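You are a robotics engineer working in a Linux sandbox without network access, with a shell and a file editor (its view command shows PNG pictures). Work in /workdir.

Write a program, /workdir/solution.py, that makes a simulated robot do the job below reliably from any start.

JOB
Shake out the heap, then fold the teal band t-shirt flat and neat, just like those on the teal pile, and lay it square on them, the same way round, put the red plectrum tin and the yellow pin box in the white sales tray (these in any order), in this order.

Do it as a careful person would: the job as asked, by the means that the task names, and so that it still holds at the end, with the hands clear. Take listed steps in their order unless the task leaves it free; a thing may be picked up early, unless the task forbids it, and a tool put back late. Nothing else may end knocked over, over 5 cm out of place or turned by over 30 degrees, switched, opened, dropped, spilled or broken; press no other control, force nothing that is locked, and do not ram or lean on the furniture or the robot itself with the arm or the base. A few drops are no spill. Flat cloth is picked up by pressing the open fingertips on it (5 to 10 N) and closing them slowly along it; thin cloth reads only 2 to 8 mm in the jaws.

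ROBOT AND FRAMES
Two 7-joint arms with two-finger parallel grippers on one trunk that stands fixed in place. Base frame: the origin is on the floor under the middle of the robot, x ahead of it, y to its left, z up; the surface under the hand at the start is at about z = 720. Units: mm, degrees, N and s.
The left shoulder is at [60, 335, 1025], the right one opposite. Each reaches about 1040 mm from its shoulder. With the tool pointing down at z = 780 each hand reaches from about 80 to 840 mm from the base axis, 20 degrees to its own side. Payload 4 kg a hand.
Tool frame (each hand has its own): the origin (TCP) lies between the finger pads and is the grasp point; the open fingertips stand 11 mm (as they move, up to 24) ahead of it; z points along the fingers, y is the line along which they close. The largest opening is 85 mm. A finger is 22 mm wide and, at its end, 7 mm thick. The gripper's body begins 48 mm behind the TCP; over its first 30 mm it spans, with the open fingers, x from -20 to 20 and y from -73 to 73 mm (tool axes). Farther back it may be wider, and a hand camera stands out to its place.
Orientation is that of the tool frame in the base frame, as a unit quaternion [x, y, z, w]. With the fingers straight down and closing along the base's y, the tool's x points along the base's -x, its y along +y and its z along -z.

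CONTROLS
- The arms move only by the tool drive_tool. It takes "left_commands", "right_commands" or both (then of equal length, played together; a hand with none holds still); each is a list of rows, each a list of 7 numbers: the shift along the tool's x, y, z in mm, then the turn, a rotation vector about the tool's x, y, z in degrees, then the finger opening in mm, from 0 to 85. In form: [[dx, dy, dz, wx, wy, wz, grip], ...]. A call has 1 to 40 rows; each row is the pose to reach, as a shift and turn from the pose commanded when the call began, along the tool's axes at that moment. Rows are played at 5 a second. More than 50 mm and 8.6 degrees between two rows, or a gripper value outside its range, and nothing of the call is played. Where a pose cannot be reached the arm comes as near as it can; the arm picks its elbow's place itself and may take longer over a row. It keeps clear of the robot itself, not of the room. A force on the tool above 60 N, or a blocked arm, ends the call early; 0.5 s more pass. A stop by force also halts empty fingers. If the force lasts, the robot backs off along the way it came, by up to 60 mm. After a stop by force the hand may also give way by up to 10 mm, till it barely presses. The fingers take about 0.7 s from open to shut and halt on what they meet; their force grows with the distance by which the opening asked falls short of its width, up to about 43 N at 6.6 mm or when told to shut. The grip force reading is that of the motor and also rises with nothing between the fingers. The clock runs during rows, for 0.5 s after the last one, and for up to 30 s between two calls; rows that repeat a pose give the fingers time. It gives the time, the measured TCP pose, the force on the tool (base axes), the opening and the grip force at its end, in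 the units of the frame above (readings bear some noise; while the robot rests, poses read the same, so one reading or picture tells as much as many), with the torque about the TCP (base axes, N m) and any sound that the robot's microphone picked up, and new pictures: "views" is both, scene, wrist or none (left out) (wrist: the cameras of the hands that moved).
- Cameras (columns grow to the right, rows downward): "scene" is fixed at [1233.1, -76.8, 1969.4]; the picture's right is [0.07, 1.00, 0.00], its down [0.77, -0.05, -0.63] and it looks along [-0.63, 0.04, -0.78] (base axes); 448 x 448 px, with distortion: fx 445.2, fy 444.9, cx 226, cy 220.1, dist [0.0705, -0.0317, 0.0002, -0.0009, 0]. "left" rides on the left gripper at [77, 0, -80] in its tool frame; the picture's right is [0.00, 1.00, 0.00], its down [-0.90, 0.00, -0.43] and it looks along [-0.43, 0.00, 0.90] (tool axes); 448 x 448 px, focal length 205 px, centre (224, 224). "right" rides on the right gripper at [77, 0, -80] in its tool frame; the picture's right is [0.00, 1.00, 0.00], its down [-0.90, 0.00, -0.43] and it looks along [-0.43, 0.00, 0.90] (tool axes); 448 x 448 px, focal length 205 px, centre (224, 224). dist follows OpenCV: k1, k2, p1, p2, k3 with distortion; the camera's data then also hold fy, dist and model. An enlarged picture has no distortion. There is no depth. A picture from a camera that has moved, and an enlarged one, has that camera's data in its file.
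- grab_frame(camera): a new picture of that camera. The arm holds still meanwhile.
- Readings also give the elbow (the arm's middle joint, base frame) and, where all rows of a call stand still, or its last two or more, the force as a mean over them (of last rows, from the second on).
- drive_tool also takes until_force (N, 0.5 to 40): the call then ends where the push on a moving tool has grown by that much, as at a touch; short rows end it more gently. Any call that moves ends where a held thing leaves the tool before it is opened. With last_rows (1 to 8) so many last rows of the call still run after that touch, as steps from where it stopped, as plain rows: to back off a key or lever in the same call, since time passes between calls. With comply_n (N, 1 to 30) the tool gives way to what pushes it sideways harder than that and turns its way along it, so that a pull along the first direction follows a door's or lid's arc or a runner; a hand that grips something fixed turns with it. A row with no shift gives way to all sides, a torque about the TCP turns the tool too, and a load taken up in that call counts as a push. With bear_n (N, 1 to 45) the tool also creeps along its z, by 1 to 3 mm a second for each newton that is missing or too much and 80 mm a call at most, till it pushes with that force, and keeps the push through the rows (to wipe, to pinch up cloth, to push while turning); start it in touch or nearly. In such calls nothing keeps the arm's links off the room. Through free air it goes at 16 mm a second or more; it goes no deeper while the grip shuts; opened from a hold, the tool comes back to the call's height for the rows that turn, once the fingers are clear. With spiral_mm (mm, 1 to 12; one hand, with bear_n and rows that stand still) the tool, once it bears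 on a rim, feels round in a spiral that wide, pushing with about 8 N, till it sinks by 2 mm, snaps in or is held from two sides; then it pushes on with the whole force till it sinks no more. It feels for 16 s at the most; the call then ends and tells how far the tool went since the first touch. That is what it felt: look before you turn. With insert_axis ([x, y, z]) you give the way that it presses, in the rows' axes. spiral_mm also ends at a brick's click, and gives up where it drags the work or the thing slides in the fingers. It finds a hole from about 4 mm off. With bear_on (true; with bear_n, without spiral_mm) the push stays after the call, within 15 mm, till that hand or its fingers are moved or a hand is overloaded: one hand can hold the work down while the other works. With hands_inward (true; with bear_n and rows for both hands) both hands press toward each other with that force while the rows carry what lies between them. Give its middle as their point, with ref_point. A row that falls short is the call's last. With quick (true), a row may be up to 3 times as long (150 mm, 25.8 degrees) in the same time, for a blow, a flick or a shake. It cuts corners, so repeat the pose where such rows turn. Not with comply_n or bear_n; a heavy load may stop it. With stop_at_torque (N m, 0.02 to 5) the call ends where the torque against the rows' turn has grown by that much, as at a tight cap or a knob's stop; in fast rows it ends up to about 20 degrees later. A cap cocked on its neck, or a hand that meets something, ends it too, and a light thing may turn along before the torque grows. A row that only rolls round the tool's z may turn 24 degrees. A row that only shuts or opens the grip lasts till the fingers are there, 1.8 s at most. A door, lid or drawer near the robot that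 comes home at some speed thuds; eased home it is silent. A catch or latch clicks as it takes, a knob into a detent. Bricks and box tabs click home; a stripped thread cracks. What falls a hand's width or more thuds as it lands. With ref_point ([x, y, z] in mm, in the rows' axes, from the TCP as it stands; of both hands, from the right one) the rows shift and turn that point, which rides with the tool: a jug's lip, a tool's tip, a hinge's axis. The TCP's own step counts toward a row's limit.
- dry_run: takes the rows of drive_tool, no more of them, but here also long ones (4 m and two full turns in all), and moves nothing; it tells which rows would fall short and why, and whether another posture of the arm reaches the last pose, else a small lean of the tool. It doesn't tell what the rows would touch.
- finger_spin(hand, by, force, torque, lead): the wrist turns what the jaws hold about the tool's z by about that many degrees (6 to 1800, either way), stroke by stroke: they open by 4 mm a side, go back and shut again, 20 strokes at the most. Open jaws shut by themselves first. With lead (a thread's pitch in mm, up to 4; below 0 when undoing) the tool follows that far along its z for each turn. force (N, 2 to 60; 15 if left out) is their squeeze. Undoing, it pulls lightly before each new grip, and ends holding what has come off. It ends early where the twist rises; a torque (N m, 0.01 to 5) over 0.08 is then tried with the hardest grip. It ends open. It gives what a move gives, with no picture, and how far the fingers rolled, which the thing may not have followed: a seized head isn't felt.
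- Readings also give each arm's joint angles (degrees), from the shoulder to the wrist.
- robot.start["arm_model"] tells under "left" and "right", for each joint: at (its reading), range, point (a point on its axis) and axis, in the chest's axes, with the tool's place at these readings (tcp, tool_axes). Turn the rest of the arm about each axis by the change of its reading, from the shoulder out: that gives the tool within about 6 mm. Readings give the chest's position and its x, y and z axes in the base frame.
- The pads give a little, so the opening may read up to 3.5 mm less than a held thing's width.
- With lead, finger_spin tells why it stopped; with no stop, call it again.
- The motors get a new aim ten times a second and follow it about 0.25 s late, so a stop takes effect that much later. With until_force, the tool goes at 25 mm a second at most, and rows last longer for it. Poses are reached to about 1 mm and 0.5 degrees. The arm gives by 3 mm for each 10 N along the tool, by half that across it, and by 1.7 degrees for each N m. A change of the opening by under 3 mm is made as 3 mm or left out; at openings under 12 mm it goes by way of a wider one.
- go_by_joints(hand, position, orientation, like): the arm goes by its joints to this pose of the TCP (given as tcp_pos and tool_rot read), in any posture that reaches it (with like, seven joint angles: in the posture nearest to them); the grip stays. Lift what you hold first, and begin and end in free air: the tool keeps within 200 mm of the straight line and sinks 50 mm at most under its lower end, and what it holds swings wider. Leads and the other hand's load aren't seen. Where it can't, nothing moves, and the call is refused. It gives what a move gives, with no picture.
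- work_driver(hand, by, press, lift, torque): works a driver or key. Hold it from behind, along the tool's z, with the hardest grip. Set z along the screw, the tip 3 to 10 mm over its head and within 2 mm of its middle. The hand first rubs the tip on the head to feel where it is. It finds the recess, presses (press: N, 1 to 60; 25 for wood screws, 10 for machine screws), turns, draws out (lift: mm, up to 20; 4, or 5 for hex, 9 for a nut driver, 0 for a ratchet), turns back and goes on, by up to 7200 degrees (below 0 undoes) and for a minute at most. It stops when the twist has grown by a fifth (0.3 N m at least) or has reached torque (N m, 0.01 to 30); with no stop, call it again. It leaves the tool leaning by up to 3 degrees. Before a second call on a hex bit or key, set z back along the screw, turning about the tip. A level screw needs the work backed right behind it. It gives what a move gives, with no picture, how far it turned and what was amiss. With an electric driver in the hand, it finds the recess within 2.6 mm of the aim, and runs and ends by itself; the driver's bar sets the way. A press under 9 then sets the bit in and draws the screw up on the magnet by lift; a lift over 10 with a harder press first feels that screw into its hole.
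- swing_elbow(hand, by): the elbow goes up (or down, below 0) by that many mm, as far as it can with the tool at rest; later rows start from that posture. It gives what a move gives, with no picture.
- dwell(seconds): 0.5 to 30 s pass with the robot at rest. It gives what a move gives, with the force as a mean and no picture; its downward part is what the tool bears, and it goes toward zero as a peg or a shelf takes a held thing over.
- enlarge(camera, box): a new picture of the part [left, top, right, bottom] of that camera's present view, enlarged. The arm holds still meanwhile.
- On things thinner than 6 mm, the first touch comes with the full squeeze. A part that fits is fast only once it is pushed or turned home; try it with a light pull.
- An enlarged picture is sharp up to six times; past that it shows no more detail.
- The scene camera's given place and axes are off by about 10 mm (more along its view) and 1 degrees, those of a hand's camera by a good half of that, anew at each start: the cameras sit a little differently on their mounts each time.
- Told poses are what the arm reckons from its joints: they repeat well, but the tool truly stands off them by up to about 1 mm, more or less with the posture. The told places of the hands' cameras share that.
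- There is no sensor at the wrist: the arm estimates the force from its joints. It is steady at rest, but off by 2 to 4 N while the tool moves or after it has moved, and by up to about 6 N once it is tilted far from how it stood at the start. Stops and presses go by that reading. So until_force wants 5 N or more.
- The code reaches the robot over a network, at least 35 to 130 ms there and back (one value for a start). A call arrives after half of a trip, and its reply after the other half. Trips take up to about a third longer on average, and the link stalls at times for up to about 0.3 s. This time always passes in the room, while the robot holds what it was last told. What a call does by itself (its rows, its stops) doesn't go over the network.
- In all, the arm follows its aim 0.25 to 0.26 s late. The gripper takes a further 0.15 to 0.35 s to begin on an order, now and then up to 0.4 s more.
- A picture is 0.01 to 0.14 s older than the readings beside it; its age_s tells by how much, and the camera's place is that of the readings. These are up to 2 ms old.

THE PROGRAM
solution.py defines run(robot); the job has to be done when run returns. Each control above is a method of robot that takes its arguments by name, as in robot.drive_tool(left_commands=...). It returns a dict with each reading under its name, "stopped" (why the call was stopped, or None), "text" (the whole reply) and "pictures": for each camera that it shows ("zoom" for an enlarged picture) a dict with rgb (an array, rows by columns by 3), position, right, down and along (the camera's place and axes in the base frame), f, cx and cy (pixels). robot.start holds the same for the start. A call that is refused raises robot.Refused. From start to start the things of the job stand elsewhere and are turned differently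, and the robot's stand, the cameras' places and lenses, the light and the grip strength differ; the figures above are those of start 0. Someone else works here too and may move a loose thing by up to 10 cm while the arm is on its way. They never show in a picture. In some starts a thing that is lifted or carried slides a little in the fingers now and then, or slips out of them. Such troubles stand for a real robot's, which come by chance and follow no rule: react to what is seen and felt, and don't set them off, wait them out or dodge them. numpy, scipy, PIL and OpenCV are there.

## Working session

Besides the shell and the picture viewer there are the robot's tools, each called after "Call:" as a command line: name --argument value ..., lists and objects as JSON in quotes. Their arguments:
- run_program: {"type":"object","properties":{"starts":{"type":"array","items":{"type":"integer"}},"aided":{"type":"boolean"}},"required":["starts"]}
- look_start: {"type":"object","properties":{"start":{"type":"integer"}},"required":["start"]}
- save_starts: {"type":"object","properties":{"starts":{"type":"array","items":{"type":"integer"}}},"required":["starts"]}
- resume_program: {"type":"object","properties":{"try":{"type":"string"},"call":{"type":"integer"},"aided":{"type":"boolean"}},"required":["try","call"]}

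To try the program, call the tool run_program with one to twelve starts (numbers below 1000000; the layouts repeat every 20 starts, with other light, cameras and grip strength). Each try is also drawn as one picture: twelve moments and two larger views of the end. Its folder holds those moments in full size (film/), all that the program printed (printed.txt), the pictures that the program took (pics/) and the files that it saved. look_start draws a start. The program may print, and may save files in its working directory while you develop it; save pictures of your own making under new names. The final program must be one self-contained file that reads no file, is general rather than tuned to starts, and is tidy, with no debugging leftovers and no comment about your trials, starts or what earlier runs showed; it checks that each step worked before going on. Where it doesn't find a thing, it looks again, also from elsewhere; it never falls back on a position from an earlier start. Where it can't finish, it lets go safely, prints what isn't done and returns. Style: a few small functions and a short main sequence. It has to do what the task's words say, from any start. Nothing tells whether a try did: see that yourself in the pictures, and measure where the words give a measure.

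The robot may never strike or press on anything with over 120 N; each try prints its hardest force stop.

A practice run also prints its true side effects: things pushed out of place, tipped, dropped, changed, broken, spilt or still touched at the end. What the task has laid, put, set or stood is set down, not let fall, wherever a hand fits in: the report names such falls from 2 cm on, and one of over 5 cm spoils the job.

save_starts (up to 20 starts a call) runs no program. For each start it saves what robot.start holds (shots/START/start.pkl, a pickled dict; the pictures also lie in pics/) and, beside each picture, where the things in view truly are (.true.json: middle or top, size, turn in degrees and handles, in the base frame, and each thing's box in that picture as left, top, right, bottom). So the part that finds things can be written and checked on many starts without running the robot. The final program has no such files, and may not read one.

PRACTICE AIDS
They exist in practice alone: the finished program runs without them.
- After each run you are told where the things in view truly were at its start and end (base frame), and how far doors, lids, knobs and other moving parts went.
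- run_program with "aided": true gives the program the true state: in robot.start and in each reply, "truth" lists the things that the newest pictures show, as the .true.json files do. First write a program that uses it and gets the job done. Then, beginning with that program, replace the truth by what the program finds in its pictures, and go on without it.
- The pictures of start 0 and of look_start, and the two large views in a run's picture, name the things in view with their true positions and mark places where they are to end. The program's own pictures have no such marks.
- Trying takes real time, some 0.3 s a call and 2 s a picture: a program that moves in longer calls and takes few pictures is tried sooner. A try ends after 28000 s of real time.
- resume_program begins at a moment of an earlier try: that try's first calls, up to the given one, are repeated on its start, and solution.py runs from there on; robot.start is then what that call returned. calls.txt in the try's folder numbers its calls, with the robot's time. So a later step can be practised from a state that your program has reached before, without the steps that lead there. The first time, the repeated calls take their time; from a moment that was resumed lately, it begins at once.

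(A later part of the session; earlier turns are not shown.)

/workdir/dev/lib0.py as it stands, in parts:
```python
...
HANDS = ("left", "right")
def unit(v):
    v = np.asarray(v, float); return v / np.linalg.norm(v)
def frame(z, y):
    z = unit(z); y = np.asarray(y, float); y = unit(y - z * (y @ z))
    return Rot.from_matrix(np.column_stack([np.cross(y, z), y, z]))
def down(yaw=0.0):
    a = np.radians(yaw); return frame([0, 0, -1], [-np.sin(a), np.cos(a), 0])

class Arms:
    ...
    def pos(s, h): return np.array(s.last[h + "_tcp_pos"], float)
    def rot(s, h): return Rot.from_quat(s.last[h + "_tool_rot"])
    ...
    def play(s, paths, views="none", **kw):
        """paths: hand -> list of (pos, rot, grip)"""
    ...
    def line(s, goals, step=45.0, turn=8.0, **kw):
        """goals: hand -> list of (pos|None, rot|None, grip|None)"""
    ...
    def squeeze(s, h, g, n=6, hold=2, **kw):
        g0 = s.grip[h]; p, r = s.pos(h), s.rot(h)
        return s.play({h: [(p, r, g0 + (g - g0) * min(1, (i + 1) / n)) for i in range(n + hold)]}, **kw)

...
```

Call:
run_program --starts '[0,6,8,10]' --aided true

```text
start 0: the program ran to its end; ended at 27 s after 12 calls; force stops 0; side effects: kt tee is still touched; picture: runs/003_start0/film.png
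truly, at the start (base frame, mm): teal band t-shirt middle [496.0, 383.0, 751.0], its own corners (two of the hem, then the upper outer ends) [[521.0, 320.0, 722.0], [497.0, 374.0, 721.0], [577.0, 446.0, 721.0], [444.0, 307.0, 721.0]], the middle of its top edge [472.0, 482.0, 722.0], 20% lying open; red plectrum tin middle [440.0, -403.0, 758.0], turned -90.0 degrees; tray top [446.0, -507.0, 752.0], turned -90.0 degrees; yellow pin box middle [443.0, -335.0, 759.0], turned -90.0 degrees; folded teal t-shirt middle [610.0, -447.0, 800.0], turned -90.0 degrees; folded teal t-shirt middle [617.0, -441.0, 779.0], turned -89.0 degrees; folded teal t-shirt middle [610.0, -450.0, 758.0], turned -92.0 degrees; black merch board middle [564.0, -446.0, 734.0], turned -90.0 degrees; white sales tray middle [446.0, -507.0, 756.0], turned -90.0 degrees; blue lead plug middle [670.0, 247.0, 727.0], turned -178.0 degrees; blue lead plug middle [740.0, 247.0, 727.0], turned -1.0 degrees; blue jack lead middle [706.0, 400.0, 724.0]; red lead plug middle [820.0, 247.0, 727.0], turned -1.0 degrees
truly, at the end (base frame, mm): teal band t-shirt middle [452.0, 9.0, 783.0], its own corners (two of the hem, then the upper outer ends) [[621.0, 33.0, 722.0], [531.0, 42.0, 722.0], [443.0, -105.0, 808.0], [413.0, -131.0, 865.0]], the middle of its top edge [425.0, -119.0, 849.0], 29% lying open; red plectrum tin middle [440.0, -403.0, 758.0], turned -90.0 degrees; tray top [446.0, -507.0, 752.0], turned -90.0 degrees; yellow pin box middle [443.0, -335.0, 759.0], turned -90.0 degrees; blue lead plug middle [670.0, 247.0, 727.0], turned -178.0 degrees; blue lead plug middle [740.0, 247.0, 727.0], turned -1.0 degrees; black merch board middle [564.0, -446.0, 734.0], turned -90.0 degrees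; folded teal t-shirt middle [617.0, -441.0, 779.0], turned -89.0 degrees; folded teal t-shirt middle [610.0, -447.0, 800.0], turned -90.0 degrees; folded teal t-shirt middle [610.0, -450.0, 758.0], turned -92.0 degrees; white sales tray middle [446.0, -507.0, 756.0], turned -90.0 degrees; blue jack lead middle [706.0, 400.0, 724.0]; red lead plug middle [820.0, 247.0, 727.0], turned -1.0 degrees
top 65.7 t 7.2 | left [496.3, 402.8, 805.7] F [-0.7, 0.5, -0.3] o 4.4 | right [449.9, -350.3, 949.9] F [-0.8, 0.9, 0.7] o 85.2
     [[521.0, 320.0, 722.0], [497.0, 374.0, 721.0], [577.0, 447.0, 721.0], [444.0, 307.0, 721.0]] [471.0, 482.0, 722.0] 0.2 805.0
up 138.0 t 10.8 | left [558.1, 50.3, 1399.4] F [0.7, 0.3, -1.9] o 4.0 | right [450.0, -350.2, 949.9] F [-1.3, 1.6, -0.2] o 85.2
     [[622.0, -8.0, 1244.0], [595.0, 17.0, 1297.0], [597.0, 74.0, 1122.0], [585.0, -48.0, 1142.0]] [569.0, 34.0, 1137.0] 0.12 1420.0
shaken 181.6 t 15.4 | left [558.4, 50.0, 1399.6] F [0.5, 1.1, -2.8] o 4.0 | right [449.9, -350.2, 949.9] F [-1.0, 0.8, 0.9] o 85.2
     [[617.0, -6.0, 1242.0], [595.0, 16.0, 1297.0], [596.0, 90.0, 1123.0], [582.0, -33.0, 1137.0]] [579.0, 44.0, 1137.0] 0.11 1421.0
right shut 229.7 t 21.4 | left [558.3, 49.7, 1399.4] F [0.6, 0.9, -1.7] o 4.0 | right [600.2, 99.7, 1136.7] F [-1.3, -0.7, 1.1] o 1.6
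     [[619.0, 4.0, 1240.0], [598.0, 24.0, 1297.0], [609.0, 127.0, 1137.0], [588.0, 61.0, 1143.0]] [596.0, 83.0, 1147.0] 0.11 1420.0
len 270.67859169132686
spread 256.6 t 23.3 | left [560.4, 119.8, 1149.9] F [0.2, 0.0, -1.3] o 4.0 | right [559.6, -120.8, 1150.6] F [0.1, 0.8, -1.7] o 1.6
     [[604.0, 68.0, 966.0], [579.0, 67.0, 1030.0], [573.0, -107.0, 1129.0], [542.0, -134.0, 1185.0]] [555.0, -121.0, 1169.0] 0.19 1207.0
laid 296.5 t 27.1 | left [431.0, 119.1, 771.1] F [1.2, -2.0, -0.7] o 4.0 | right [429.9, -119.0, 829.5] F [-0.1, 1.9, 0.3] o 1.6
     [[621.0, 33.0, 722.0], [531.0, 42.0, 722.0], [443.0, -105.0, 808.0], [413.0, -131.0, 865.0]] [425.0, -119.0, 849.0] 0.29 881.0

start 6: the program ran to its end; ended at 36 s after 12 calls; force stops 0; side effects: none; picture: runs/003_start6/film.png
truly, at the start (base frame, mm): teal band t-shirt middle [494.0, 366.0, 751.0], its own corners (two of the hem, then the upper outer ends) [[502.0, 298.0, 722.0], [493.0, 356.0, 721.0], [588.0, 408.0, 721.0], [425.0, 305.0, 721.0]], the middle of its top edge [494.0, 467.0, 722.0], 20% lying open; red plectrum tin middle [445.0, -422.0, 758.0], turned -86.0 degrees; tray top [459.0, -525.0, 752.0], turned -86.0 degrees; yellow pin box middle [444.0, -354.0, 759.0], turned -86.0 degrees; folded teal t-shirt middle [618.0, -454.0, 800.0], turned -86.0 degrees; folded teal t-shirt middle [625.0, -445.0, 779.0], turned -85.0 degrees; blue lead plug middle [670.0, 247.0, 727.0], turned -178.0 degrees; folded teal t-shirt middle [620.0, -454.0, 758.0], turned -88.0 degrees; black merch board middle [573.0, -456.0, 734.0], turned -86.0 degrees; white sales tray middle [459.0, -525.0, 756.0], turned -86.0 degrees; blue lead plug middle [740.0, 247.0, 727.0], turned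 -1.0 degrees; blue jack lead middle [706.0, 400.0, 724.0]; red lead plug middle [820.0, 247.0, 727.0], turned -1.0 degrees
truly, at the end (base frame, mm): teal band t-shirt middle [503.0, 369.0, 746.0], its own corners (two of the hem, then the upper outer ends) [[503.0, 298.0, 722.0], [495.0, 357.0, 721.0], [631.0, 422.0, 730.0], [424.0, 305.0, 721.0]], the middle of its top edge [495.0, 470.0, 723.0], 22% lying open; red plectrum tin middle [445.0, -422.0, 758.0], turned -86.0 degrees; tray top [459.0, -525.0, 752.0], turned -86.0 degrees; yellow pin box middle [444.0, -354.0, 759.0], turned -86.0 degrees; black merch board middle [573.0, -456.0, 734.0], turned -86.0 degrees; white sales tray middle [459.0, -525.0, 756.0], turned -86.0 degrees; blue lead plug middle [670.0, 247.0, 727.0], turned -178.0 degrees; folded teal t-shirt middle [618.0, -454.0, 800.0], turned -86.0 degrees; folded teal t-shirt middle [625.0, -445.0, 779.0], turned -85.0 degrees; folded teal t-shirt middle [620.0, -454.0, 758.0], turned -88.0 degrees; blue jack lead middle [706.0, 400.0, 724.0]; blue lead plug middle [740.0, 247.0, 727.0], turned -1.0 degrees; red lead plug middle [820.0, 247.0, 727.0], turned -1.0 degrees; red jack lead middle [851.0, 398.0, 724.0]
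pinched 195.2 t 13.7 | left [579.2, 403.2, 746.8] F [2.4, 1.6, 6.7] o 7.2 | right [449.8, -350.3, 950.1] F [-0.2, 0.5, 1.5] o 85.2
     [[503.0, 299.0, 722.0], [493.0, 356.0, 721.0], [580.0, 400.0, 721.0], [425.0, 305.0, 721.0]] [494.0, 467.0, 722.0] 0.2 823.0
up 227.6 t 20.2 | left [562.1, 47.9, 1394.7] F [-1.3, 5.8, 0.4] o 0.0 | right [450.0, -350.3, 950.1] F [2.6, 0.5, 0.9] o 85.2
     [[503.0, 298.0, 722.0], [495.0, 357.0, 721.0], [631.0, 422.0, 731.0], [424.0, 305.0, 721.0]] [495.0, 470.0, 723.0] 0.22 812.0
shaken 235.8 t 24.0 | left [561.8, 48.6, 1394.5] F [-2.0, 2.5, 0.7] o 0.0 | right [449.9, -350.3, 950.1] F [1.4, -0.9, 2.9] o 85.2
     [[503.0, 298.0, 722.0], [495.0, 357.0, 721.0], [631.0, 422.0, 731.0], [424.0, 305.0, 721.0]] [495.0, 470.0, 723.0] 0.22 812.0
stopped: stopped in row 13 (right hand): the arm was blocked; the commanded pose is now the measured one
right shut 246.7 t 29.0 | left [561.7, 48.6, 1394.5] F [-1.9, 2.4, 1.5] o 0.0 | right [459.8, 111.1, 791.6] F [-0.2, 1.0, 1.9] o 0.0
     [[503.0, 298.0, 722.0], [495.0, 357.0, 721.0], [631.0, 422.0, 731.0], [424.0, 305.0, 721.0]] [495.0, 470.0, 723.0] 0.22 812.0
len 614.6366975701987
spread 253.8 t 32.8 | left [559.8, 292.3, 1149.5] F [-0.8, 1.8, 0.4] o 0.0 | right [561.7, -292.1, 1148.0] F [-0.1, -2.1, 0.9] o 0.0
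     [[503.0, 298.0, 722.0], [495.0, 357.0, 721.0], [631.0, 422.0, 731.0], [424.0, 305.0, 721.0]] [495.0, 470.0, 723.0] 0.22 812.0
laid 263.6 t 35.8 | left [428.6, 293.1, 770.7] F [0.6, 1.7, 0.3] o 0.0 | right [428.8, -293.2, 830.7] F [0.3, -0.3, 0.8] o 0.0
     [[503.0, 298.0, 722.0], [495.0, 357.0, 721.0], [631.0, 422.0, 731.0], [424.0, 305.0, 721.0]] [495.0, 470.0, 723.0] 0.23 812.0

start 8: the program crashed; ended at 12 s after 6 calls; force stops 0; side effects: kt tee is still touched; picture: runs/003_start8/film.png
truly, at the start (base frame, mm): teal band t-shirt middle [501.0, 359.0, 751.0], its own corners (two of the hem, then the upper outer ends) [[516.0, 293.0, 722.0], [501.0, 349.0, 722.0], [591.0, 411.0, 721.0], [438.0, 291.0, 721.0]], the middle of its top edge [490.0, 459.0, 722.0], 20% lying open; red plectrum tin middle [466.0, -421.0, 758.0], turned -84.0 degrees; tray top [483.0, -524.0, 752.0], turned -84.0 degrees; yellow pin box middle [461.0, -353.0, 759.0], turned -84.0 degrees; folded teal t-shirt middle [639.0, -446.0, 800.0], turned -84.0 degrees; folded teal t-shirt middle [646.0, -435.0, 779.0], turned -83.0 degrees; folded teal t-shirt middle [642.0, -444.0, 758.0], turned -85.0 degrees; black merch board middle [594.0, -450.0, 734.0], turned -84.0 degrees; white sales tray middle [483.0, -524.0, 756.0], turned -84.0 degrees; blue lead plug middle [670.0, 247.0, 727.0], turned -178.0 degrees; blue lead plug middle [740.0, 247.0, 727.0], turned -1.0 degrees; red lead plug middle [820.0, 247.0, 727.0], turned -1.0 degrees
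truly, at the end (base frame, mm): teal band t-shirt middle [545.0, 383.0, 781.0], its own corners (two of the hem, then the upper outer ends) [[649.0, 410.0, 732.0], [598.0, 424.0, 767.0], [598.0, 411.0, 891.0], [436.0, 296.0, 721.0]], the middle of its top edge [515.0, 483.0, 724.0], 23% lying open; red plectrum tin middle [466.0, -421.0, 758.0], turned -84.0 degrees; tray top [483.0, -524.0, 752.0], turned -84.0 degrees; yellow pin box middle [461.0, -353.0, 759.0], turned -84.0 degrees; blue jack lead middle [706.0, 400.0, 724.0]; folded teal t-shirt middle [639.0, -446.0, 800.0], turned -84.0 degrees; blue lead plug middle [670.0, 247.0, 727.0], turned -178.0 degrees; folded teal t-shirt middle [646.0, -435.0, 779.0], turned -83.0 degrees; white sales tray middle [483.0, -524.0, 756.0], turned -84.0 degrees; black merch board middle [594.0, -450.0, 734.0], turned -84.0 degrees; folded teal t-shirt middle [642.0, -444.0, 758.0], turned -85.0 degrees; blue lead plug middle [740.0, 247.0, 727.0], turned -1.0 degrees; red jack lead middle [851.0, 398.0, 724.0]; red lead plug middle [820.0, 247.0, 727.0], turned -1.0 degrees; red lead plug middle [880.0, 247.0, 727.0], turned -178.0 degrees
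truly, parts that move: tester test button slides from 0 (shut) to 3 (open) mm: -0 at the start, -0 to -0 on the way, -0 at the end
pinched 129.8 t 10.7 | left [581.3, 405.6, 748.6] F [0.5, -0.8, 7.3] o 2.3 | right [466.5, -351.8, 962.1] F [0.9, -0.5, -0.1] o 85.1
     [[523.0, 296.0, 722.0], [508.0, 353.0, 721.0], [597.0, 411.0, 721.0], [438.0, 290.0, 721.0]] [490.0, 465.0, 722.0] 0.21 817.0
up 155.9 t 12.1 | left [579.4, 403.7, 918.1] F [1.2, -1.4, 0.5] o 2.3 | right [466.6, -351.8, 962.1] F [1.3, 0.2, 0.0] o 85.1
     [[649.0, 411.0, 731.0], [595.0, 425.0, 767.0], [598.0, 411.0, 891.0], [436.0, 296.0, 721.0]] [515.0, 483.0, 724.0] 0.24 904.0
Traceback (most recent call last):
  File "solution.py", line 102, in run
    A.play({"left": rows + [(p, hi, 0)] * 3}, quick=True, views="both"); st(A, "shaken")
    ~~~~~~^^^^^^^^^^^^^^^^^^^^^^^^^^^^^^^^^^^^^^^^^^^^^^^^^^^^^^^^^^^^^
  File "solution.py", line 33, in play
    r = s.note(s.robot.drive_tool(views=views if a + 40 >= n else "none", **args, **kw))
               ~~~~~~~~~~~~~~~~~~^^^^^^^^^^^^^^^^^^^^^^^^^^^^^^^^^^^^^^^^^^^^^^^^^^^^^^
Refused: row 1 steps farther than a row can; nothing moved

start 10: the program ran to its end; ended at 32 s after 12 calls; force stops 0; side effects: kt tee is still touched; picture: runs/003_start10/film.png
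truly, at the start (base frame, mm): teal band t-shirt middle [514.0, 404.0, 751.0], its own corners (two of the hem, then the upper outer ends) [[522.0, 336.0, 722.0], [513.0, 395.0, 722.0], [609.0, 446.0, 721.0], [444.0, 343.0, 721.0]], the middle of its top edge [514.0, 505.0, 722.0], 21% lying open; red plectrum tin middle [448.0, -389.0, 758.0], turned -84.0 degrees; tray top [466.0, -491.0, 752.0], turned -84.0 degrees; yellow pin box middle [444.0, -321.0, 759.0], turned -84.0 degrees; folded teal t-shirt middle [622.0, -413.0, 800.0], turned -84.0 degrees; folded teal t-shirt middle [628.0, -402.0, 779.0], turned -83.0 degrees; folded teal t-shirt middle [624.0, -411.0, 758.0], turned -85.0 degrees; black merch board middle [577.0, -417.0, 734.0], turned -84.0 degrees; blue lead plug middle [670.0, 297.0, 727.0], turned -178.0 degrees; white sales tray middle [466.0, -491.0, 756.0], turned -84.0 degrees; blue lead plug middle [740.0, 297.0, 727.0], turned -1.0 degrees; blue jack lead middle [706.0, 450.0, 724.0]; red lead plug middle [820.0, 297.0, 727.0], turned -1.0 degrees
truly, at the end (base frame, mm): teal band t-shirt middle [471.0, 5.0, 755.0], its own corners (two of the hem, then the upper outer ends) [[567.0, -25.0, 722.0], [430.0, -164.0, 814.0], [436.0, -152.0, 806.0], [440.0, 141.0, 746.0]], the middle of its top edge [513.0, -9.0, 726.0], 23% lying open; red plectrum tin middle [448.0, -389.0, 758.0], turned -84.0 degrees; tray top [466.0, -491.0, 752.0], turned -84.0 degrees; yellow pin box middle [444.0, -321.0, 759.0], turned -84.0 degrees; blue lead plug middle [670.0, 297.0, 727.0], turned -178.0 degrees; black merch board middle [577.0, -417.0, 734.0], turned -84.0 degrees; folded teal t-shirt middle [628.0, -402.0, 779.0], turned -83.0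 degrees; folded teal t-shirt middle [622.0, -413.0, 800.0], turned -84.0 degrees; folded teal t-shirt middle [624.0, -411.0, 758.0], turned -85.0 degrees; blue lead plug middle [740.0, 297.0, 727.0], turned -1.0 degrees; white sales tray middle [466.0, -491.0, 756.0], turned -84.0 degrees; blue jack lead middle [706.0, 450.0, 724.0]; red lead plug middle [820.0, 297.0, 727.0], turned -1.0 degrees
pinched 107.5 t 8.0 | left [455.1, 351.9, 750.0] F [-0.8, 0.8, 6.2] o 7.4 | right [449.7, -350.0, 949.8] F [-0.3, -0.3, 1.4] o 85.0
     [[524.0, 335.0, 722.0], [515.0, 392.0, 722.0], [607.0, 449.0, 721.0], [453.0, 345.0, 721.0]] [505.0, 502.0, 722.0] 0.19 819.0
up 193.9 t 12.2 | left [562.9, 52.0, 1397.2] F [0.2, -1.8, -3.3] o 7.0 | right [449.8, -350.0, 949.8] F [0.4, -0.1, 1.7] o 85.0
     [[548.0, 1.0, 1200.0], [667.0, 38.0, 1059.0], [626.0, 45.0, 1063.0], [584.0, 35.0, 1384.0]] [631.0, -5.0, 1245.0] 0.11 1420.0
shaken 242.1 t 16.9 | left [563.0, 51.4, 1398.1] F [0.9, -2.0, -2.4] o 6.6 | right [449.8, -350.0, 949.8] F [0.3, 0.1, 0.6] o 85.0
     [[545.0, -7.0, 1198.0], [662.0, 37.0, 1056.0], [619.0, 48.0, 1059.0], [584.0, 34.0, 1385.0]] [629.0, -6.0, 1243.0] 0.12 1420.0
right shut 313.8 t 25.4 | left [563.0, 51.4, 1397.9] F [1.3, -1.4, -2.9] o 6.6 | right [665.1, 46.3, 1070.2] F [1.0, 0.8, 0.6] o 3.9
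     [[545.0, -2.0, 1197.0], [668.0, 55.0, 1056.0], [670.0, 68.0, 1062.0], [584.0, 34.0, 1385.0]] [632.0, -4.0, 1243.0] 0.12 1420.0
len 343.2749772412782
spread 335.7 t 27.4 | left [561.2, 156.7, 1149.7] F [-0.2, -1.5, -2.0] o 6.6 | right [559.5, -155.6, 1151.3] F [0.0, 0.5, 0.8] o 3.9
     [[540.0, 24.0, 953.0], [560.0, -162.0, 1136.0], [567.0, -150.0, 1128.0], [571.0, 141.0, 1125.0]] [553.0, 18.0, 1032.0] 0.19 1168.0
laid 381.4 t 32.3 | left [429.8, 156.8, 770.5] F [0.7, -2.3, -1.7] o 6.6 | right [430.1, -157.9, 829.5] F [1.6, -1.0, 2.3] o 3.9
     [[567.0, -25.0, 722.0], [431.0, -164.0, 814.0], [437.0, -152.0, 806.0], [440.0, 142.0, 746.0]] [513.0, -9.0, 726.0] 0.23 847.0
```

```bash
cd /workdir; for d in runs/003*; do echo $d; cut -c1-200 $d/printed.txt; done
```

```text
runs/003_start0
top 65.7 t 7.2 | left [496.3, 402.8, 805.7] F [-0.7, 0.5, -0.3] o 4.4 | right [449.9, -350.3, 949.9] F [-0.8, 0.9, 0.7] o 85.2
     [[521.0, 320.0, 722.0], [497.0, 374.0, 721.0], [577.0, 447.0, 721.0], [444.0, 307.0, 721.0]] [471.0, 482.0, 722.0] 0.2 805.0
up 138.0 t 10.8 | left [558.1, 50.3, 1399.4] F [0.7, 0.3, -1.9] o 4.0 | right [450.0, -350.2, 949.9] F [-1.3, 1.6, -0.2] o 85.2
     [[622.0, -8.0, 1244.0], [595.0, 17.0, 1297.0], [597.0, 74.0, 1122.0], [585.0, -48.0, 1142.0]] [569.0, 34.0, 1137.0] 0.12 1420.0
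shaken 181.6 t 15.4 | left [558.4, 50.0, 1399.6] F [0.5, 1.1, -2.8] o 4.0 | right [449.9, -350.2, 949.9] F [-1.0, 0.8, 0.9] o 85.2
     [[617.0, -6.0, 1242.0], [595.0, 16.0, 1297.0], [596.0, 90.0, 1123.0], [582.0, -33.0, 1137.0]] [579.0, 44.0, 1137.0] 0.11 1421.0
right shut 229.7 t 21.4 | left [558.3, 49.7, 1399.4] F [0.6, 0.9, -1.7] o 4.0 | right [600.2, 99.7, 1136.7] F [-1.3, -0.7, 1.1] o 1.6
     [[619.0, 4.0, 1240.0], [598.0, 24.0, 1297.0], [609.0, 127.0, 1137.0], [588.0, 61.0, 1143.0]] [596.0, 83.0, 1147.0] 0.11 1420.0
len 270.67859169132686
spread 256.6 t 23.3 | left [560.4, 119.8, 1149.9] F [0.2, 0.0, -1.3] o 4.0 | right [559.6, -120.8, 1150.6] F [0.1, 0.8, -1.7] o 1.6
     [[604.0, 68.0, 966.0], [579.0, 67.0, 1030.0], [573.0, -107.0, 1129.0], [542.0, -134.0, 1185.0]] [555.0, -121.0, 1169.0] 0.19 1207.0
laid 296.5 t 27.1 | left [431.0, 119.1, 771.1] F [1.2, -2.0, -0.7] o 4.0 | right [429.9, -119.0, 829.5] F [-0.1, 1.9, 0.3] o 1.6
     [[621.0, 33.0, 722.0], [531.0, 42.0, 722.0], [443.0, -105.0, 808.0], [413.0, -131.0, 865.0]] [425.0, -119.0, 849.0] 0.29 881.0
runs/003_start10
pinched 107.5 t 8.0 | left [455.1, 351.9, 750.0] F [-0.8, 0.8, 6.2] o 7.4 | right [449.7, -350.0, 949.8] F [-0.3, -0.3, 1.4] o 85.0
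     [[524.0, 335.0, 722.0], [515.0, 392.0, 722.0], [607.0, 449.0, 721.0], [453.0, 345.0, 721.0]] [505.0, 502.0, 722.0] 0.19 819.0
up 193.9 t 12.2 | left [562.9, 52.0, 1397.2] F [0.2, -1.8, -3.3] o 7.0 | right [449.8, -350.0, 949.8] F [0.4, -0.1, 1.7] o 85.0
     [[548.0, 1.0, 1200.0], [667.0, 38.0, 1059.0], [626.0, 45.0, 1063.0], [584.0, 35.0, 1384.0]] [631.0, -5.0, 1245.0] 0.11 1420.0
shaken 242.1 t 16.9 | left [563.0, 51.4, 1398.1] F [0.9, -2.0, -2.4] o 6.6 | right [449.8, -350.0, 949.8] F [0.3, 0.1, 0.6] o 85.0
     [[545.0, -7.0, 1198.0], [662.0, 37.0, 1056.0], [619.0, 48.0, 1059.0], [584.0, 34.0, 1385.0]] [629.0, -6.0, 1243.0] 0.12 1420.0
right shut 313.8 t 25.4 | left [563.0, 51.4, 1397.9] F [1.3, -1.4, -2.9] o 6.6 | right [665.1, 46.3, 1070.2] F [1.0, 0.8, 0.6] o 3.9
     [[545.0, -2.0, 1197.0], [668.0, 55.0, 1056.0], [670.0, 68.0, 1062.0], [584.0, 34.0, 1385.0]] [632.0, -4.0, 1243.0] 0.12 1420.0
len 343.2749772412782
spread 335.7 t 27.4 | left [561.2, 156.7, 1149.7] F [-0.2, -1.5, -2.0] o 6.6 | right [559.5, -155.6, 1151.3] F [0.0, 0.5, 0.8] o 3.9
     [[540.0, 24.0, 953.0], [560.0, -162.0, 1136.0], [567.0, -150.0, 1128.0], [571.0, 141.0, 1125.0]] [553.0, 18.0, 1032.0] 0.19 1168.0
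laid 381.4 t 32.3 | left [429.8, 156.8, 770.5] F [0.7, -2.3, -1.7] o 6.6 | right [430.1, -157.9, 829.5] F [1.6, -1.0, 2.3] o 3.9
     [[567.0, -25.0, 722.0], [431.0, -164.0, 814.0], [437.0, -152.0, 806.0], [440.0, 142.0, 746.0]] [513.0, -9.0, 726.0] 0.23 847.0
runs/003_start6
pinched 195.2 t 13.7 | left [579.2, 403.2, 746.8] F [2.4, 1.6, 6.7] o 7.2 | right [449.8, -350.3, 950.1] F [-0.2, 0.5, 1.5] o 85.2
     [[503.0, 299.0, 722.0], [493.0, 356.0, 721.0], [580.0, 400.0, 721.0], [425.0, 305.0, 721.0]] [494.0, 467.0, 722.0] 0.2 823.0
up 227.6 t 20.2 | left [562.1, 47.9, 1394.7] F [-1.3, 5.8, 0.4] o 0.0 | right [450.0, -350.3, 950.1] F [2.6, 0.5, 0.9] o 85.2
     [[503.0, 298.0, 722.0], [495.0, 357.0, 721.0], [631.0, 422.0, 731.0], [424.0, 305.0, 721.0]] [495.0, 470.0, 723.0] 0.22 812.0
shaken 235.8 t 24.0 | left [561.8, 48.6, 1394.5] F [-2.0, 2.5, 0.7] o 0.0 | right [449.9, -350.3, 950.1] F [1.4, -0.9, 2.9] o 85.2
     [[503.0, 298.0, 722.0], [495.0, 357.0, 721.0], [631.0, 422.0, 731.0], [424.0, 305.0, 721.0]] [495.0, 470.0, 723.0] 0.22 812.0
stopped: stopped in row 13 (right hand): the arm was blocked; the commanded pose is now the measured one
right shut 246.7 t 29.0 | left [561.7, 48.6, 1394.5] F [-1.9, 2.4, 1.5] o 0.0 | right [459.8, 111.1, 791.6] F [-0.2, 1.0, 1.9] o 0.0
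     [[503.0, 298.0, 722.0], [495.0, 357.0, 721.0], [631.0, 422.0, 731.0], [424.0, 305.0, 721.0]] [495.0, 470.0, 723.0] 0.22 812.0
len 614.6366975701987
spread 253.8 t 32.8 | left [559.8, 292.3, 1149.5] F [-0.8, 1.8, 0.4] o 0.0 | right [561.7, -292.1, 1148.0] F [-0.1, -2.1, 0.9] o 0.0
     [[503.0, 298.0, 722.0], [495.0, 357.0, 721.0], [631.0, 422.0, 731.0], [424.0, 305.0, 721.0]] [495.0, 470.0, 723.0] 0.22 812.0
laid 263.6 t 35.8 | left [428.6, 293.1, 770.7] F [0.6, 1.7, 0.3] o 0.0 | right [428.8, -293.2, 830.7] F [0.3, -0.3, 0.8] o 0.0
     [[503.0, 298.0, 722.0], [495.0, 357.0, 721.0], [631.0, 422.0, 731.0], [424.0, 305.0, 721.0]] [495.0, 470.0, 723.0] 0.23 812.0
runs/003_start8
pinched 129.8 t 10.7 | left [581.3, 405.6, 748.6] F [0.5, -0.8, 7.3] o 2.3 | right [466.5, -351.8, 962.1] F [0.9, -0.5, -0.1] o 85.1
     [[523.0, 296.0, 722.0], [508.0, 353.0, 721.0], [597.0, 411.0, 721.0], [438.0, 290.0, 721.0]] [490.0, 465.0, 722.0] 0.21 817.0
up 155.9 t 12.1 | left [579.4, 403.7, 918.1] F [1.2, -1.4, 0.5] o 2.3 | right [466.6, -351.8, 962.1] F [1.3, 0.2, 0.0] o 85.1
     [[649.0, 411.0, 731.0], [595.0, 425.0, 767.0], [598.0, 411.0, 891.0], [436.0, 296.0, 721.0]] [515.0, 483.0, 724.0] 0.24 904.0
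Traceback (most recent call last):
  File "solution.py", line 102, in run
    A.play({"left": rows + [(p, hi, 0)] * 3}, quick=True, views="both"); st(A, "shaken")
    ~~~~~~^^^^^^^^^^^^^^^^^^^^^^^^^^^^^^^^^^^^^^^^^^^^^^^^^^^^^^^^^^^^^
  File "solution.py", line 33, in play
    r = s.note(s.robot.drive_tool(views=views if a + 40 >= n else "none", **args, **kw))
               ~~~~~~~~~~~~~~~~~~^^^^^^^^^^^^^^^^^^^^^^^^^^^^^^^^^^^^^^^^^^^^^^^^^^^^^^
Refused: row 1 steps farther than a row can; nothing moved
```

```bash
cd /workdir; cat > dev/mont.py <<'EOF'
import sys, numpy as np
from PIL import Image, ImageDraw
def mont(files, out, cols=4, size=448):
    rows=(len(files)+cols-1)//cols
    M=Image.new('RGB',(cols*size,rows*size))
    for i,f in enumerate(files):
        im=Image.open(f).convert('RGB'); 
        if im.size!=(size,size): 
            k=size/max(im.size); im=im.resize((int(im.size[0]*k),int(im.size[1]*k)),Image.LANCZOS)
        ImageDraw.Draw(im).text((3,3),f.replace('runs/','').replace('/pics',''),fill=(255,255,0))
        M.paste(im,((i%cols)*size,(i//cols)*size))
    M.save(out)
if __name__=='__main__':
    mont(sys.argv[4:],sys.argv[1],int(sys.argv[2]),int(sys.argv[3]))
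EOF
ls runs/003_start0/pics/*.png runs/003_start10/pics/*.png | tr '\n' ' '; python3 dev/mont.py v/a.png 4 448 runs/003_start0/pics/*{7_right,_zoom}.png runs/003_start0/pics/01*_scene.png runs/003_start10/pics/*{7_right,_zoom}.png  runs/003_start10/pics/01*_scene.png
```

```text
runs/003_start0/pics/000_left.png runs/003_start0/pics/000_right.png runs/003_start0/pics/000_scene.png runs/003_start0/pics/007_left.png runs/003_start0/pics/007_scene.png runs/003_start0/pics/008_right.png runs/003_start0/pics/009_right.png runs/003_start0/pics/012_left.png runs/003_start0/pics/012_right.png runs/003_start0/pics/012_scene.png runs/003_start0/pics/013_zoom.png runs/003_start0/pics/014_left.png runs/003_start0/pics/014_right.png runs/003_start0/pics/014_scene.png runs/003_start10/pics/000_left.png runs/003_start10/pics/000_right.png runs/003_start10/pics/000_scene.png runs/003_start10/pics/007_left.png runs/003_start10/pics/007_scene.png runs/003_start10/pics/008_right.png runs/003_start10/pics/009_right.png runs/003_start10/pics/012_left.png runs/003_start10/pics/012_right.png runs/003_start10/pics/012_scene.png runs/003_start10/pics/013_zoom.png runs/003_start10/pics/014_left.png runs/003_start10/pics/014_right.png runs/003_start10/pics/014_scene.png Traceback (most recent call last):
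  File "/workdir/dev/mont.py", line 14, in <module>
    mont(sys.argv[4:],sys.argv[1],int(sys.argv[2]),int(sys.argv[3]))
    ~~~~^^^^^^^^^^^^^^^^^^^^^^^^^^^^^^^^^^^^^^^^^^^^^^^^^^^^^^^^^^^^
  File "/workdir/dev/mont.py", line 7, in mont
    im=Image.open(f).convert('RGB');
       ~~~~~~~~~~^^^
    fp = builtins.open(filename, "rb")
FileNotFoundError: [Errno 2] No such file or directory: 'runs/003_start0/pics/*7_right.png'
```

View /workdir/v/a.png

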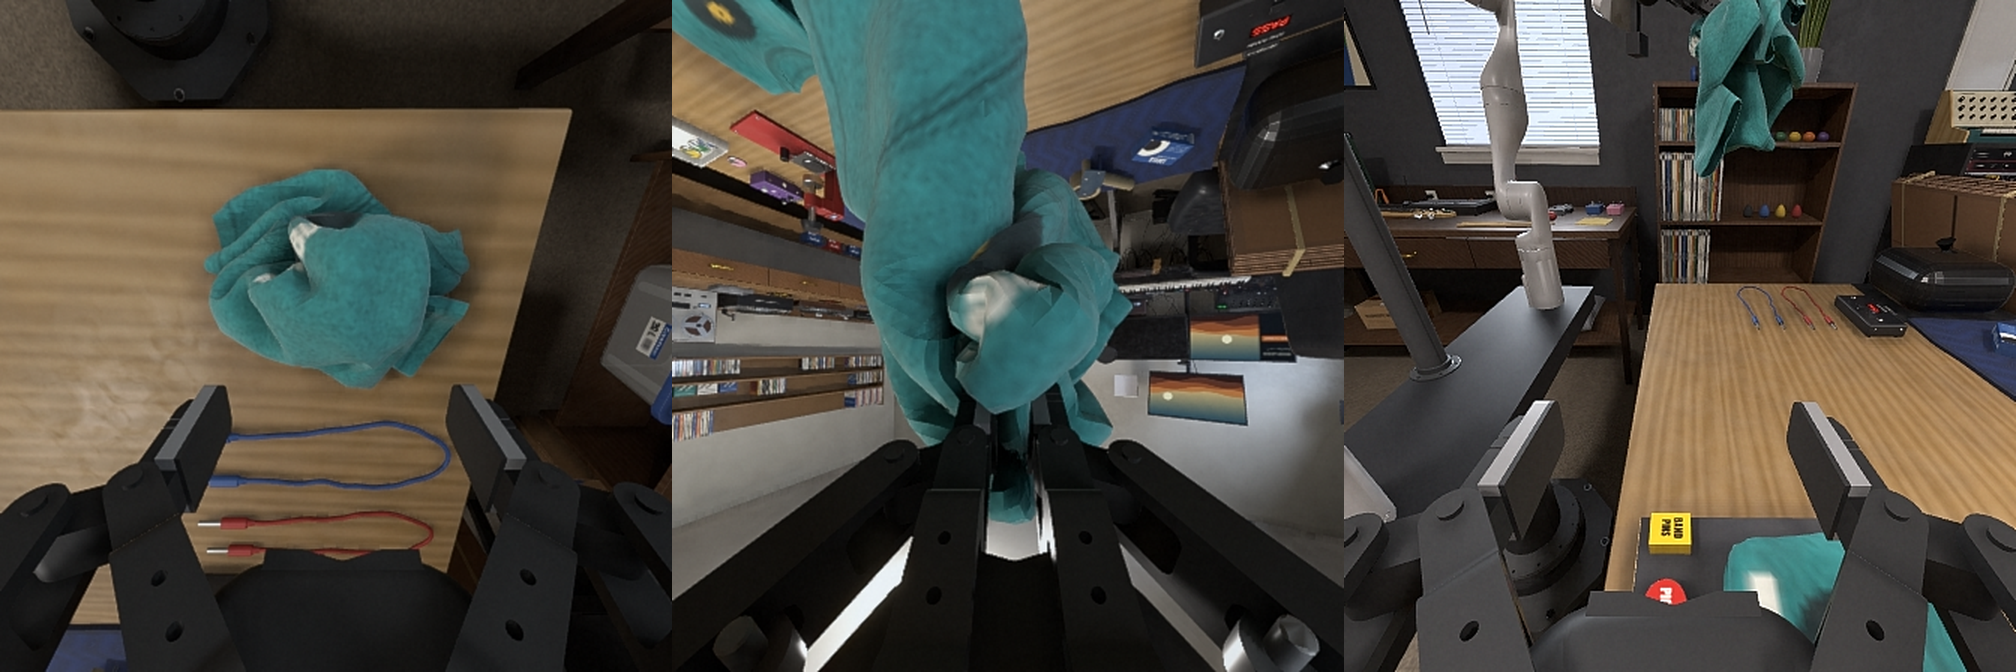

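```bash
cd /workdir; python3 dev/mont.py v/a.png 4 448 runs/003_start0/pics/{008_right,009_right,013_zoom,014_scene}.png runs/003_start10/pics/{008_right,009_right,013_zoom,014_scene}.png; cat runs/003_start8/calls.txt
```

```text
1 1.9 s drive_tool
2 5.6 s drive_tool
3 6.8 s drive_tool
4 10.7 s drive_tool
5 12.1 s drive_tool
```

View /workdir/v/a.png

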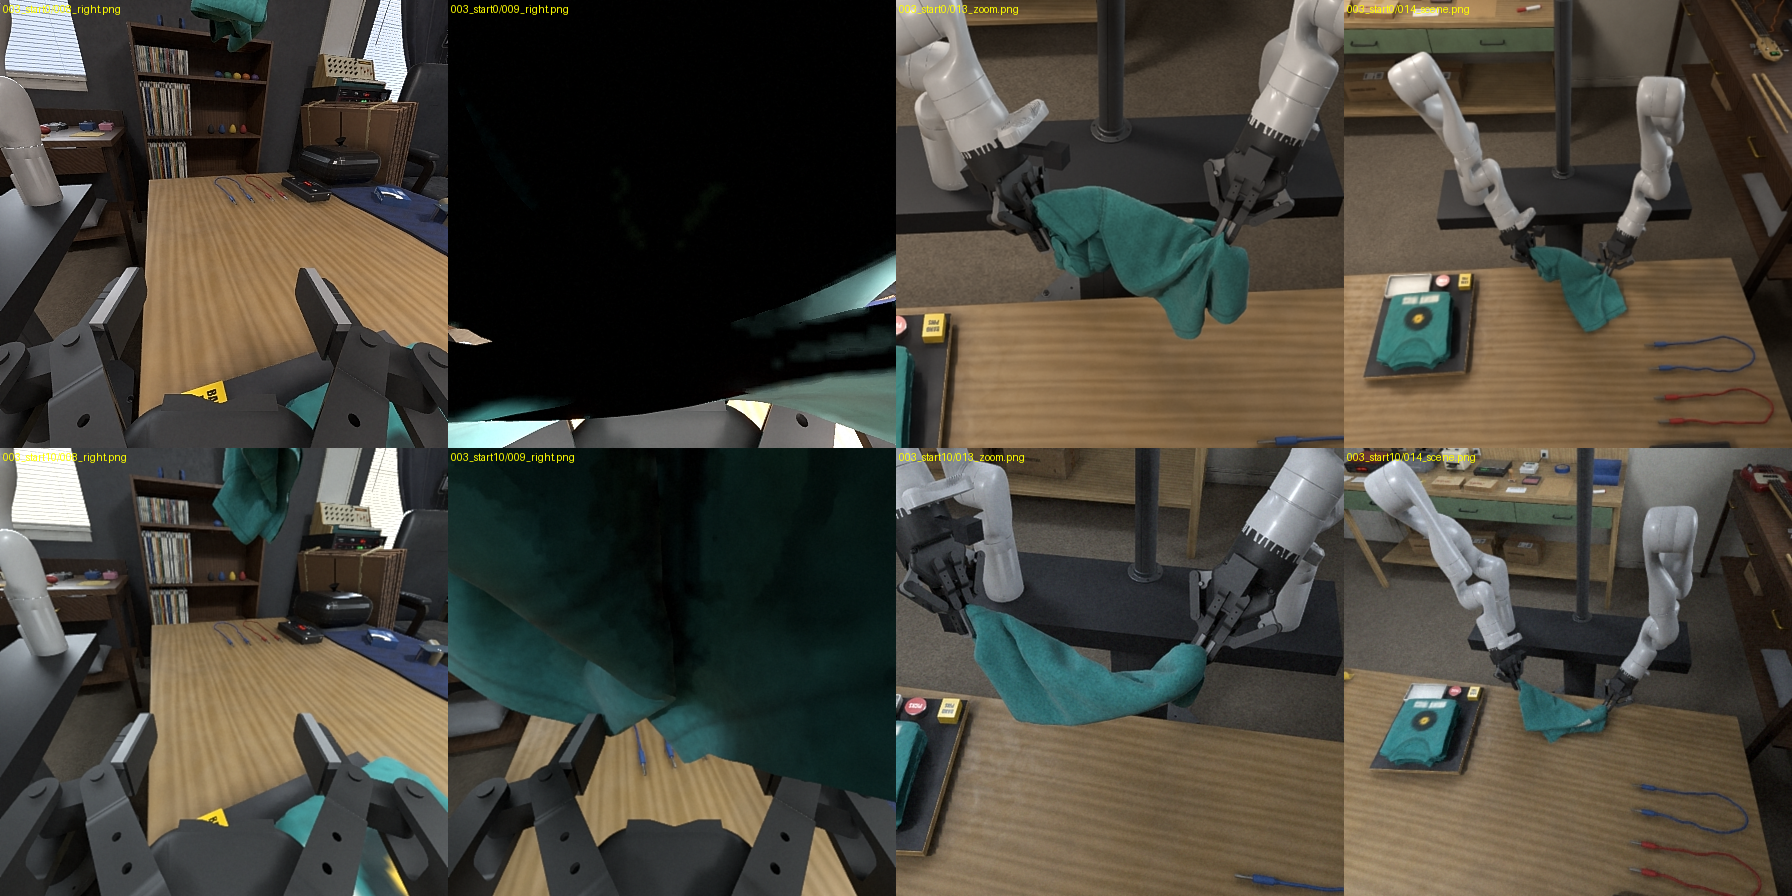

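```bash
cd /workdir; cat > dev/dbg.py <<'EOF'
# ---- development aids ----
import time as _time, pickle as _pickle
_T0 = _time.time(); _LOG = open("log.txt", "w")
def log(*a):
    print(*a, file=_LOG, flush=True)
def truth(r, name="teal band t-shirt"):
    for x in r.get("truth") or []:
        if x["name"] == name: return x
class Spy:
    def __init__(s, robot): s.r = robot; s.start = robot.start; s.Refused = robot.Refused; s.n = 0; s.k = 0
    def __getattr__(s, name):
        f = getattr(s.r, name)
        def call(**kw):
            r = f(**kw); s.n += 1
            t = truth(r)
            if name in ("grab_frame", "enlarge"):
                for c, p in r["pictures"].items():
                    _pickle.dump((p, t), open(f"pic{s.n:03d}.pkl", "wb"))
                log(f"#{s.n} {name} {kw.get('camera')}", *( [t["own_corners"], t["neck"], t["lies_open"], t["top_z"]] if t else []))
            elif name == "dry_run": log(f"#{s.n} dry {r['text'][:200]}")
            else:
                hs = [h for h in ("left", "right") if h + "_commands" in kw or kw.get("hand") == h] or ["left", "right"]
                extra = [l for l in r["text"].split("\n") if not l.startswith(("left_", "right_", "chest", "time_s"))]
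                n = max([len(kw.get(h + "_commands", [])) for h in hs])
                log(f"#{s.n} t={r['time_s']} real={_time.time()-_T0:.0f} n={n}", *[f"{h[0]} {r[h+'_tcp_pos']} F{r[h+'_ft_force']} o={r[h+'_opening']} q={[round(q) for q in r[h+'_joint angles']]}" for h in hs], *extra)
            return r
        return call
EOF
cat > dev/e3.py <<'EOF'
YAW = {"left": 90, "right": -90}; SIDE = {"left": 1, "right": -1}; OTHER = {"left": "right", "right": "left"}
FAST = dict(step=110, turn=20, quick=True)
def pinch(A, h, xy, yaw, open_=45, force=7):
    A.line({h: [([xy[0], xy[1], 830], down(yaw), open_), ([xy[0], xy[1], 748], None, None)]}, **FAST)
    p, r = A.pos(h), A.rot(h)
    rows = [(p, r, open_)] * 2 + [(p, r, open_ * (1 - (i + 1) / 3)) for i in range(3)]
    A.play({h: rows}, bear_n=force)
def look(A, h, W, extra={}):
    A.line({h: [(A.pos(h) + [0, 0, 80], None, 85), ([W[0], W[1] + SIDE[h] * 130, 1130], down(YAW[h]), 85)], **extra}, **FAST)
    A.robot.grab_frame(camera=h)
    return A.robot.enlarge(camera=h, box=[70, 0, 378, 308])
def run(robot):
    robot = Spy(robot); A = Arms(robot)
    t = truth(robot.start); c = np.array(t["centre"])
    b = np.array(truth(robot.start, "black merch board")["centre"])
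    W = np.array([c[0] + 50, (c[1] + b[1]) / 2 + 10])
    variant = int(robot.start["pictures"]["scene"]["rgb"].sum()) % 2
    log("variant", variant, W)
    A.line({"left": [([c[0], c[1] + 20, 900], down(90), 50), ([c[0], c[1] + 20, 805], None, 50)], "right": [([W[0] - 50, W[1] - 330, 1050], down(-90), 85)]}, **FAST)
    A.squeeze("left", 0, n=1, hold=0)
    h = "left"; L = 300
    for it in range(4):
        s = SIDE[h]; o = OTHER[h]; p = A.pos(h)
        y0 = W[1] - s * L / 2 * 0.8; y1 = W[1] + s * L / 2 * 1.0
        top = 730 + L + 30
        tilt = frame([0.35 if L > 400 else 0, -s * (0.5 if L > 400 else 0), -1], down(YAW[h]).apply([0, 1, 0]))
        A.line({h: [([p[0], p[1], 900], None, 0), ([W[0], y0, top], tilt, 0), ([W[0], y0, top], tilt, 0), ([W[0], y0, top - 60], tilt, 0), ([W[0], y1, 790], down(YAW[h]), 0)],
                o: [([W[0] - 100, W[1] - s * 480, 1050], down(YAW[o]), 85)]}, step=80, turn=15, quick=True)
        t = truth(look(A, o, W)); oc = np.array(t["own_corners"])
        k = np.argmax(np.linalg.norm(oc[:, :2] - A.pos(h)[:2], axis=1))
        q = oc[k][:2] + 15 * unit((np.array(t["centre"]) - oc[k])[:2])
        log("corner", k, q)
        pinch(A, o, q, YAW[o])
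        D = np.linalg.norm((A.pos(o) - A.pos(h))[:2]); log("D", D)
        if variant == 1 and it >= 1:
            P = lambda hh, x, z: ([x, W[1] + SIDE[hh] * (D / 2 - 5), z], None, 0)
            A.line({hh: [P(hh, W[0], 900), P(hh, W[0] + 110, 1080), P(hh, W[0] + 110, 1000), P(hh, W[0] - 110, 765)] for hh in HANDS}, step=70, turn=15, quick=True)
            robot.enlarge(camera="scene", box=[60, 120, 388, 448])
            if it == 2:
                A.line({hh: [(None, None, 60), (A.pos(hh) + [0, 0, 5], None, 60), (A.pos(hh) + [0, 0, 10], None, 60), (A.pos(hh) + [0, 0, 100], None, 60)] for hh in HANDS}, **FAST)
                look(A, "left", W, {"right": [([W[0] - 100, W[1] - 480, 1050], None, 85)]})
                return
        A.line({h: [(None, None, 60), (A.pos(h) + [0, 0, 5], None, 60), (A.pos(h) + [0, 0, 10], None, 60), (A.pos(h) + [0, 0, 120], None, 85)]}, **FAST)
        h = o; L = 560
EOF
cat dev/lib0.py dev/dbg.py dev/e3.py > solution.py
```

```text
(no output)
```

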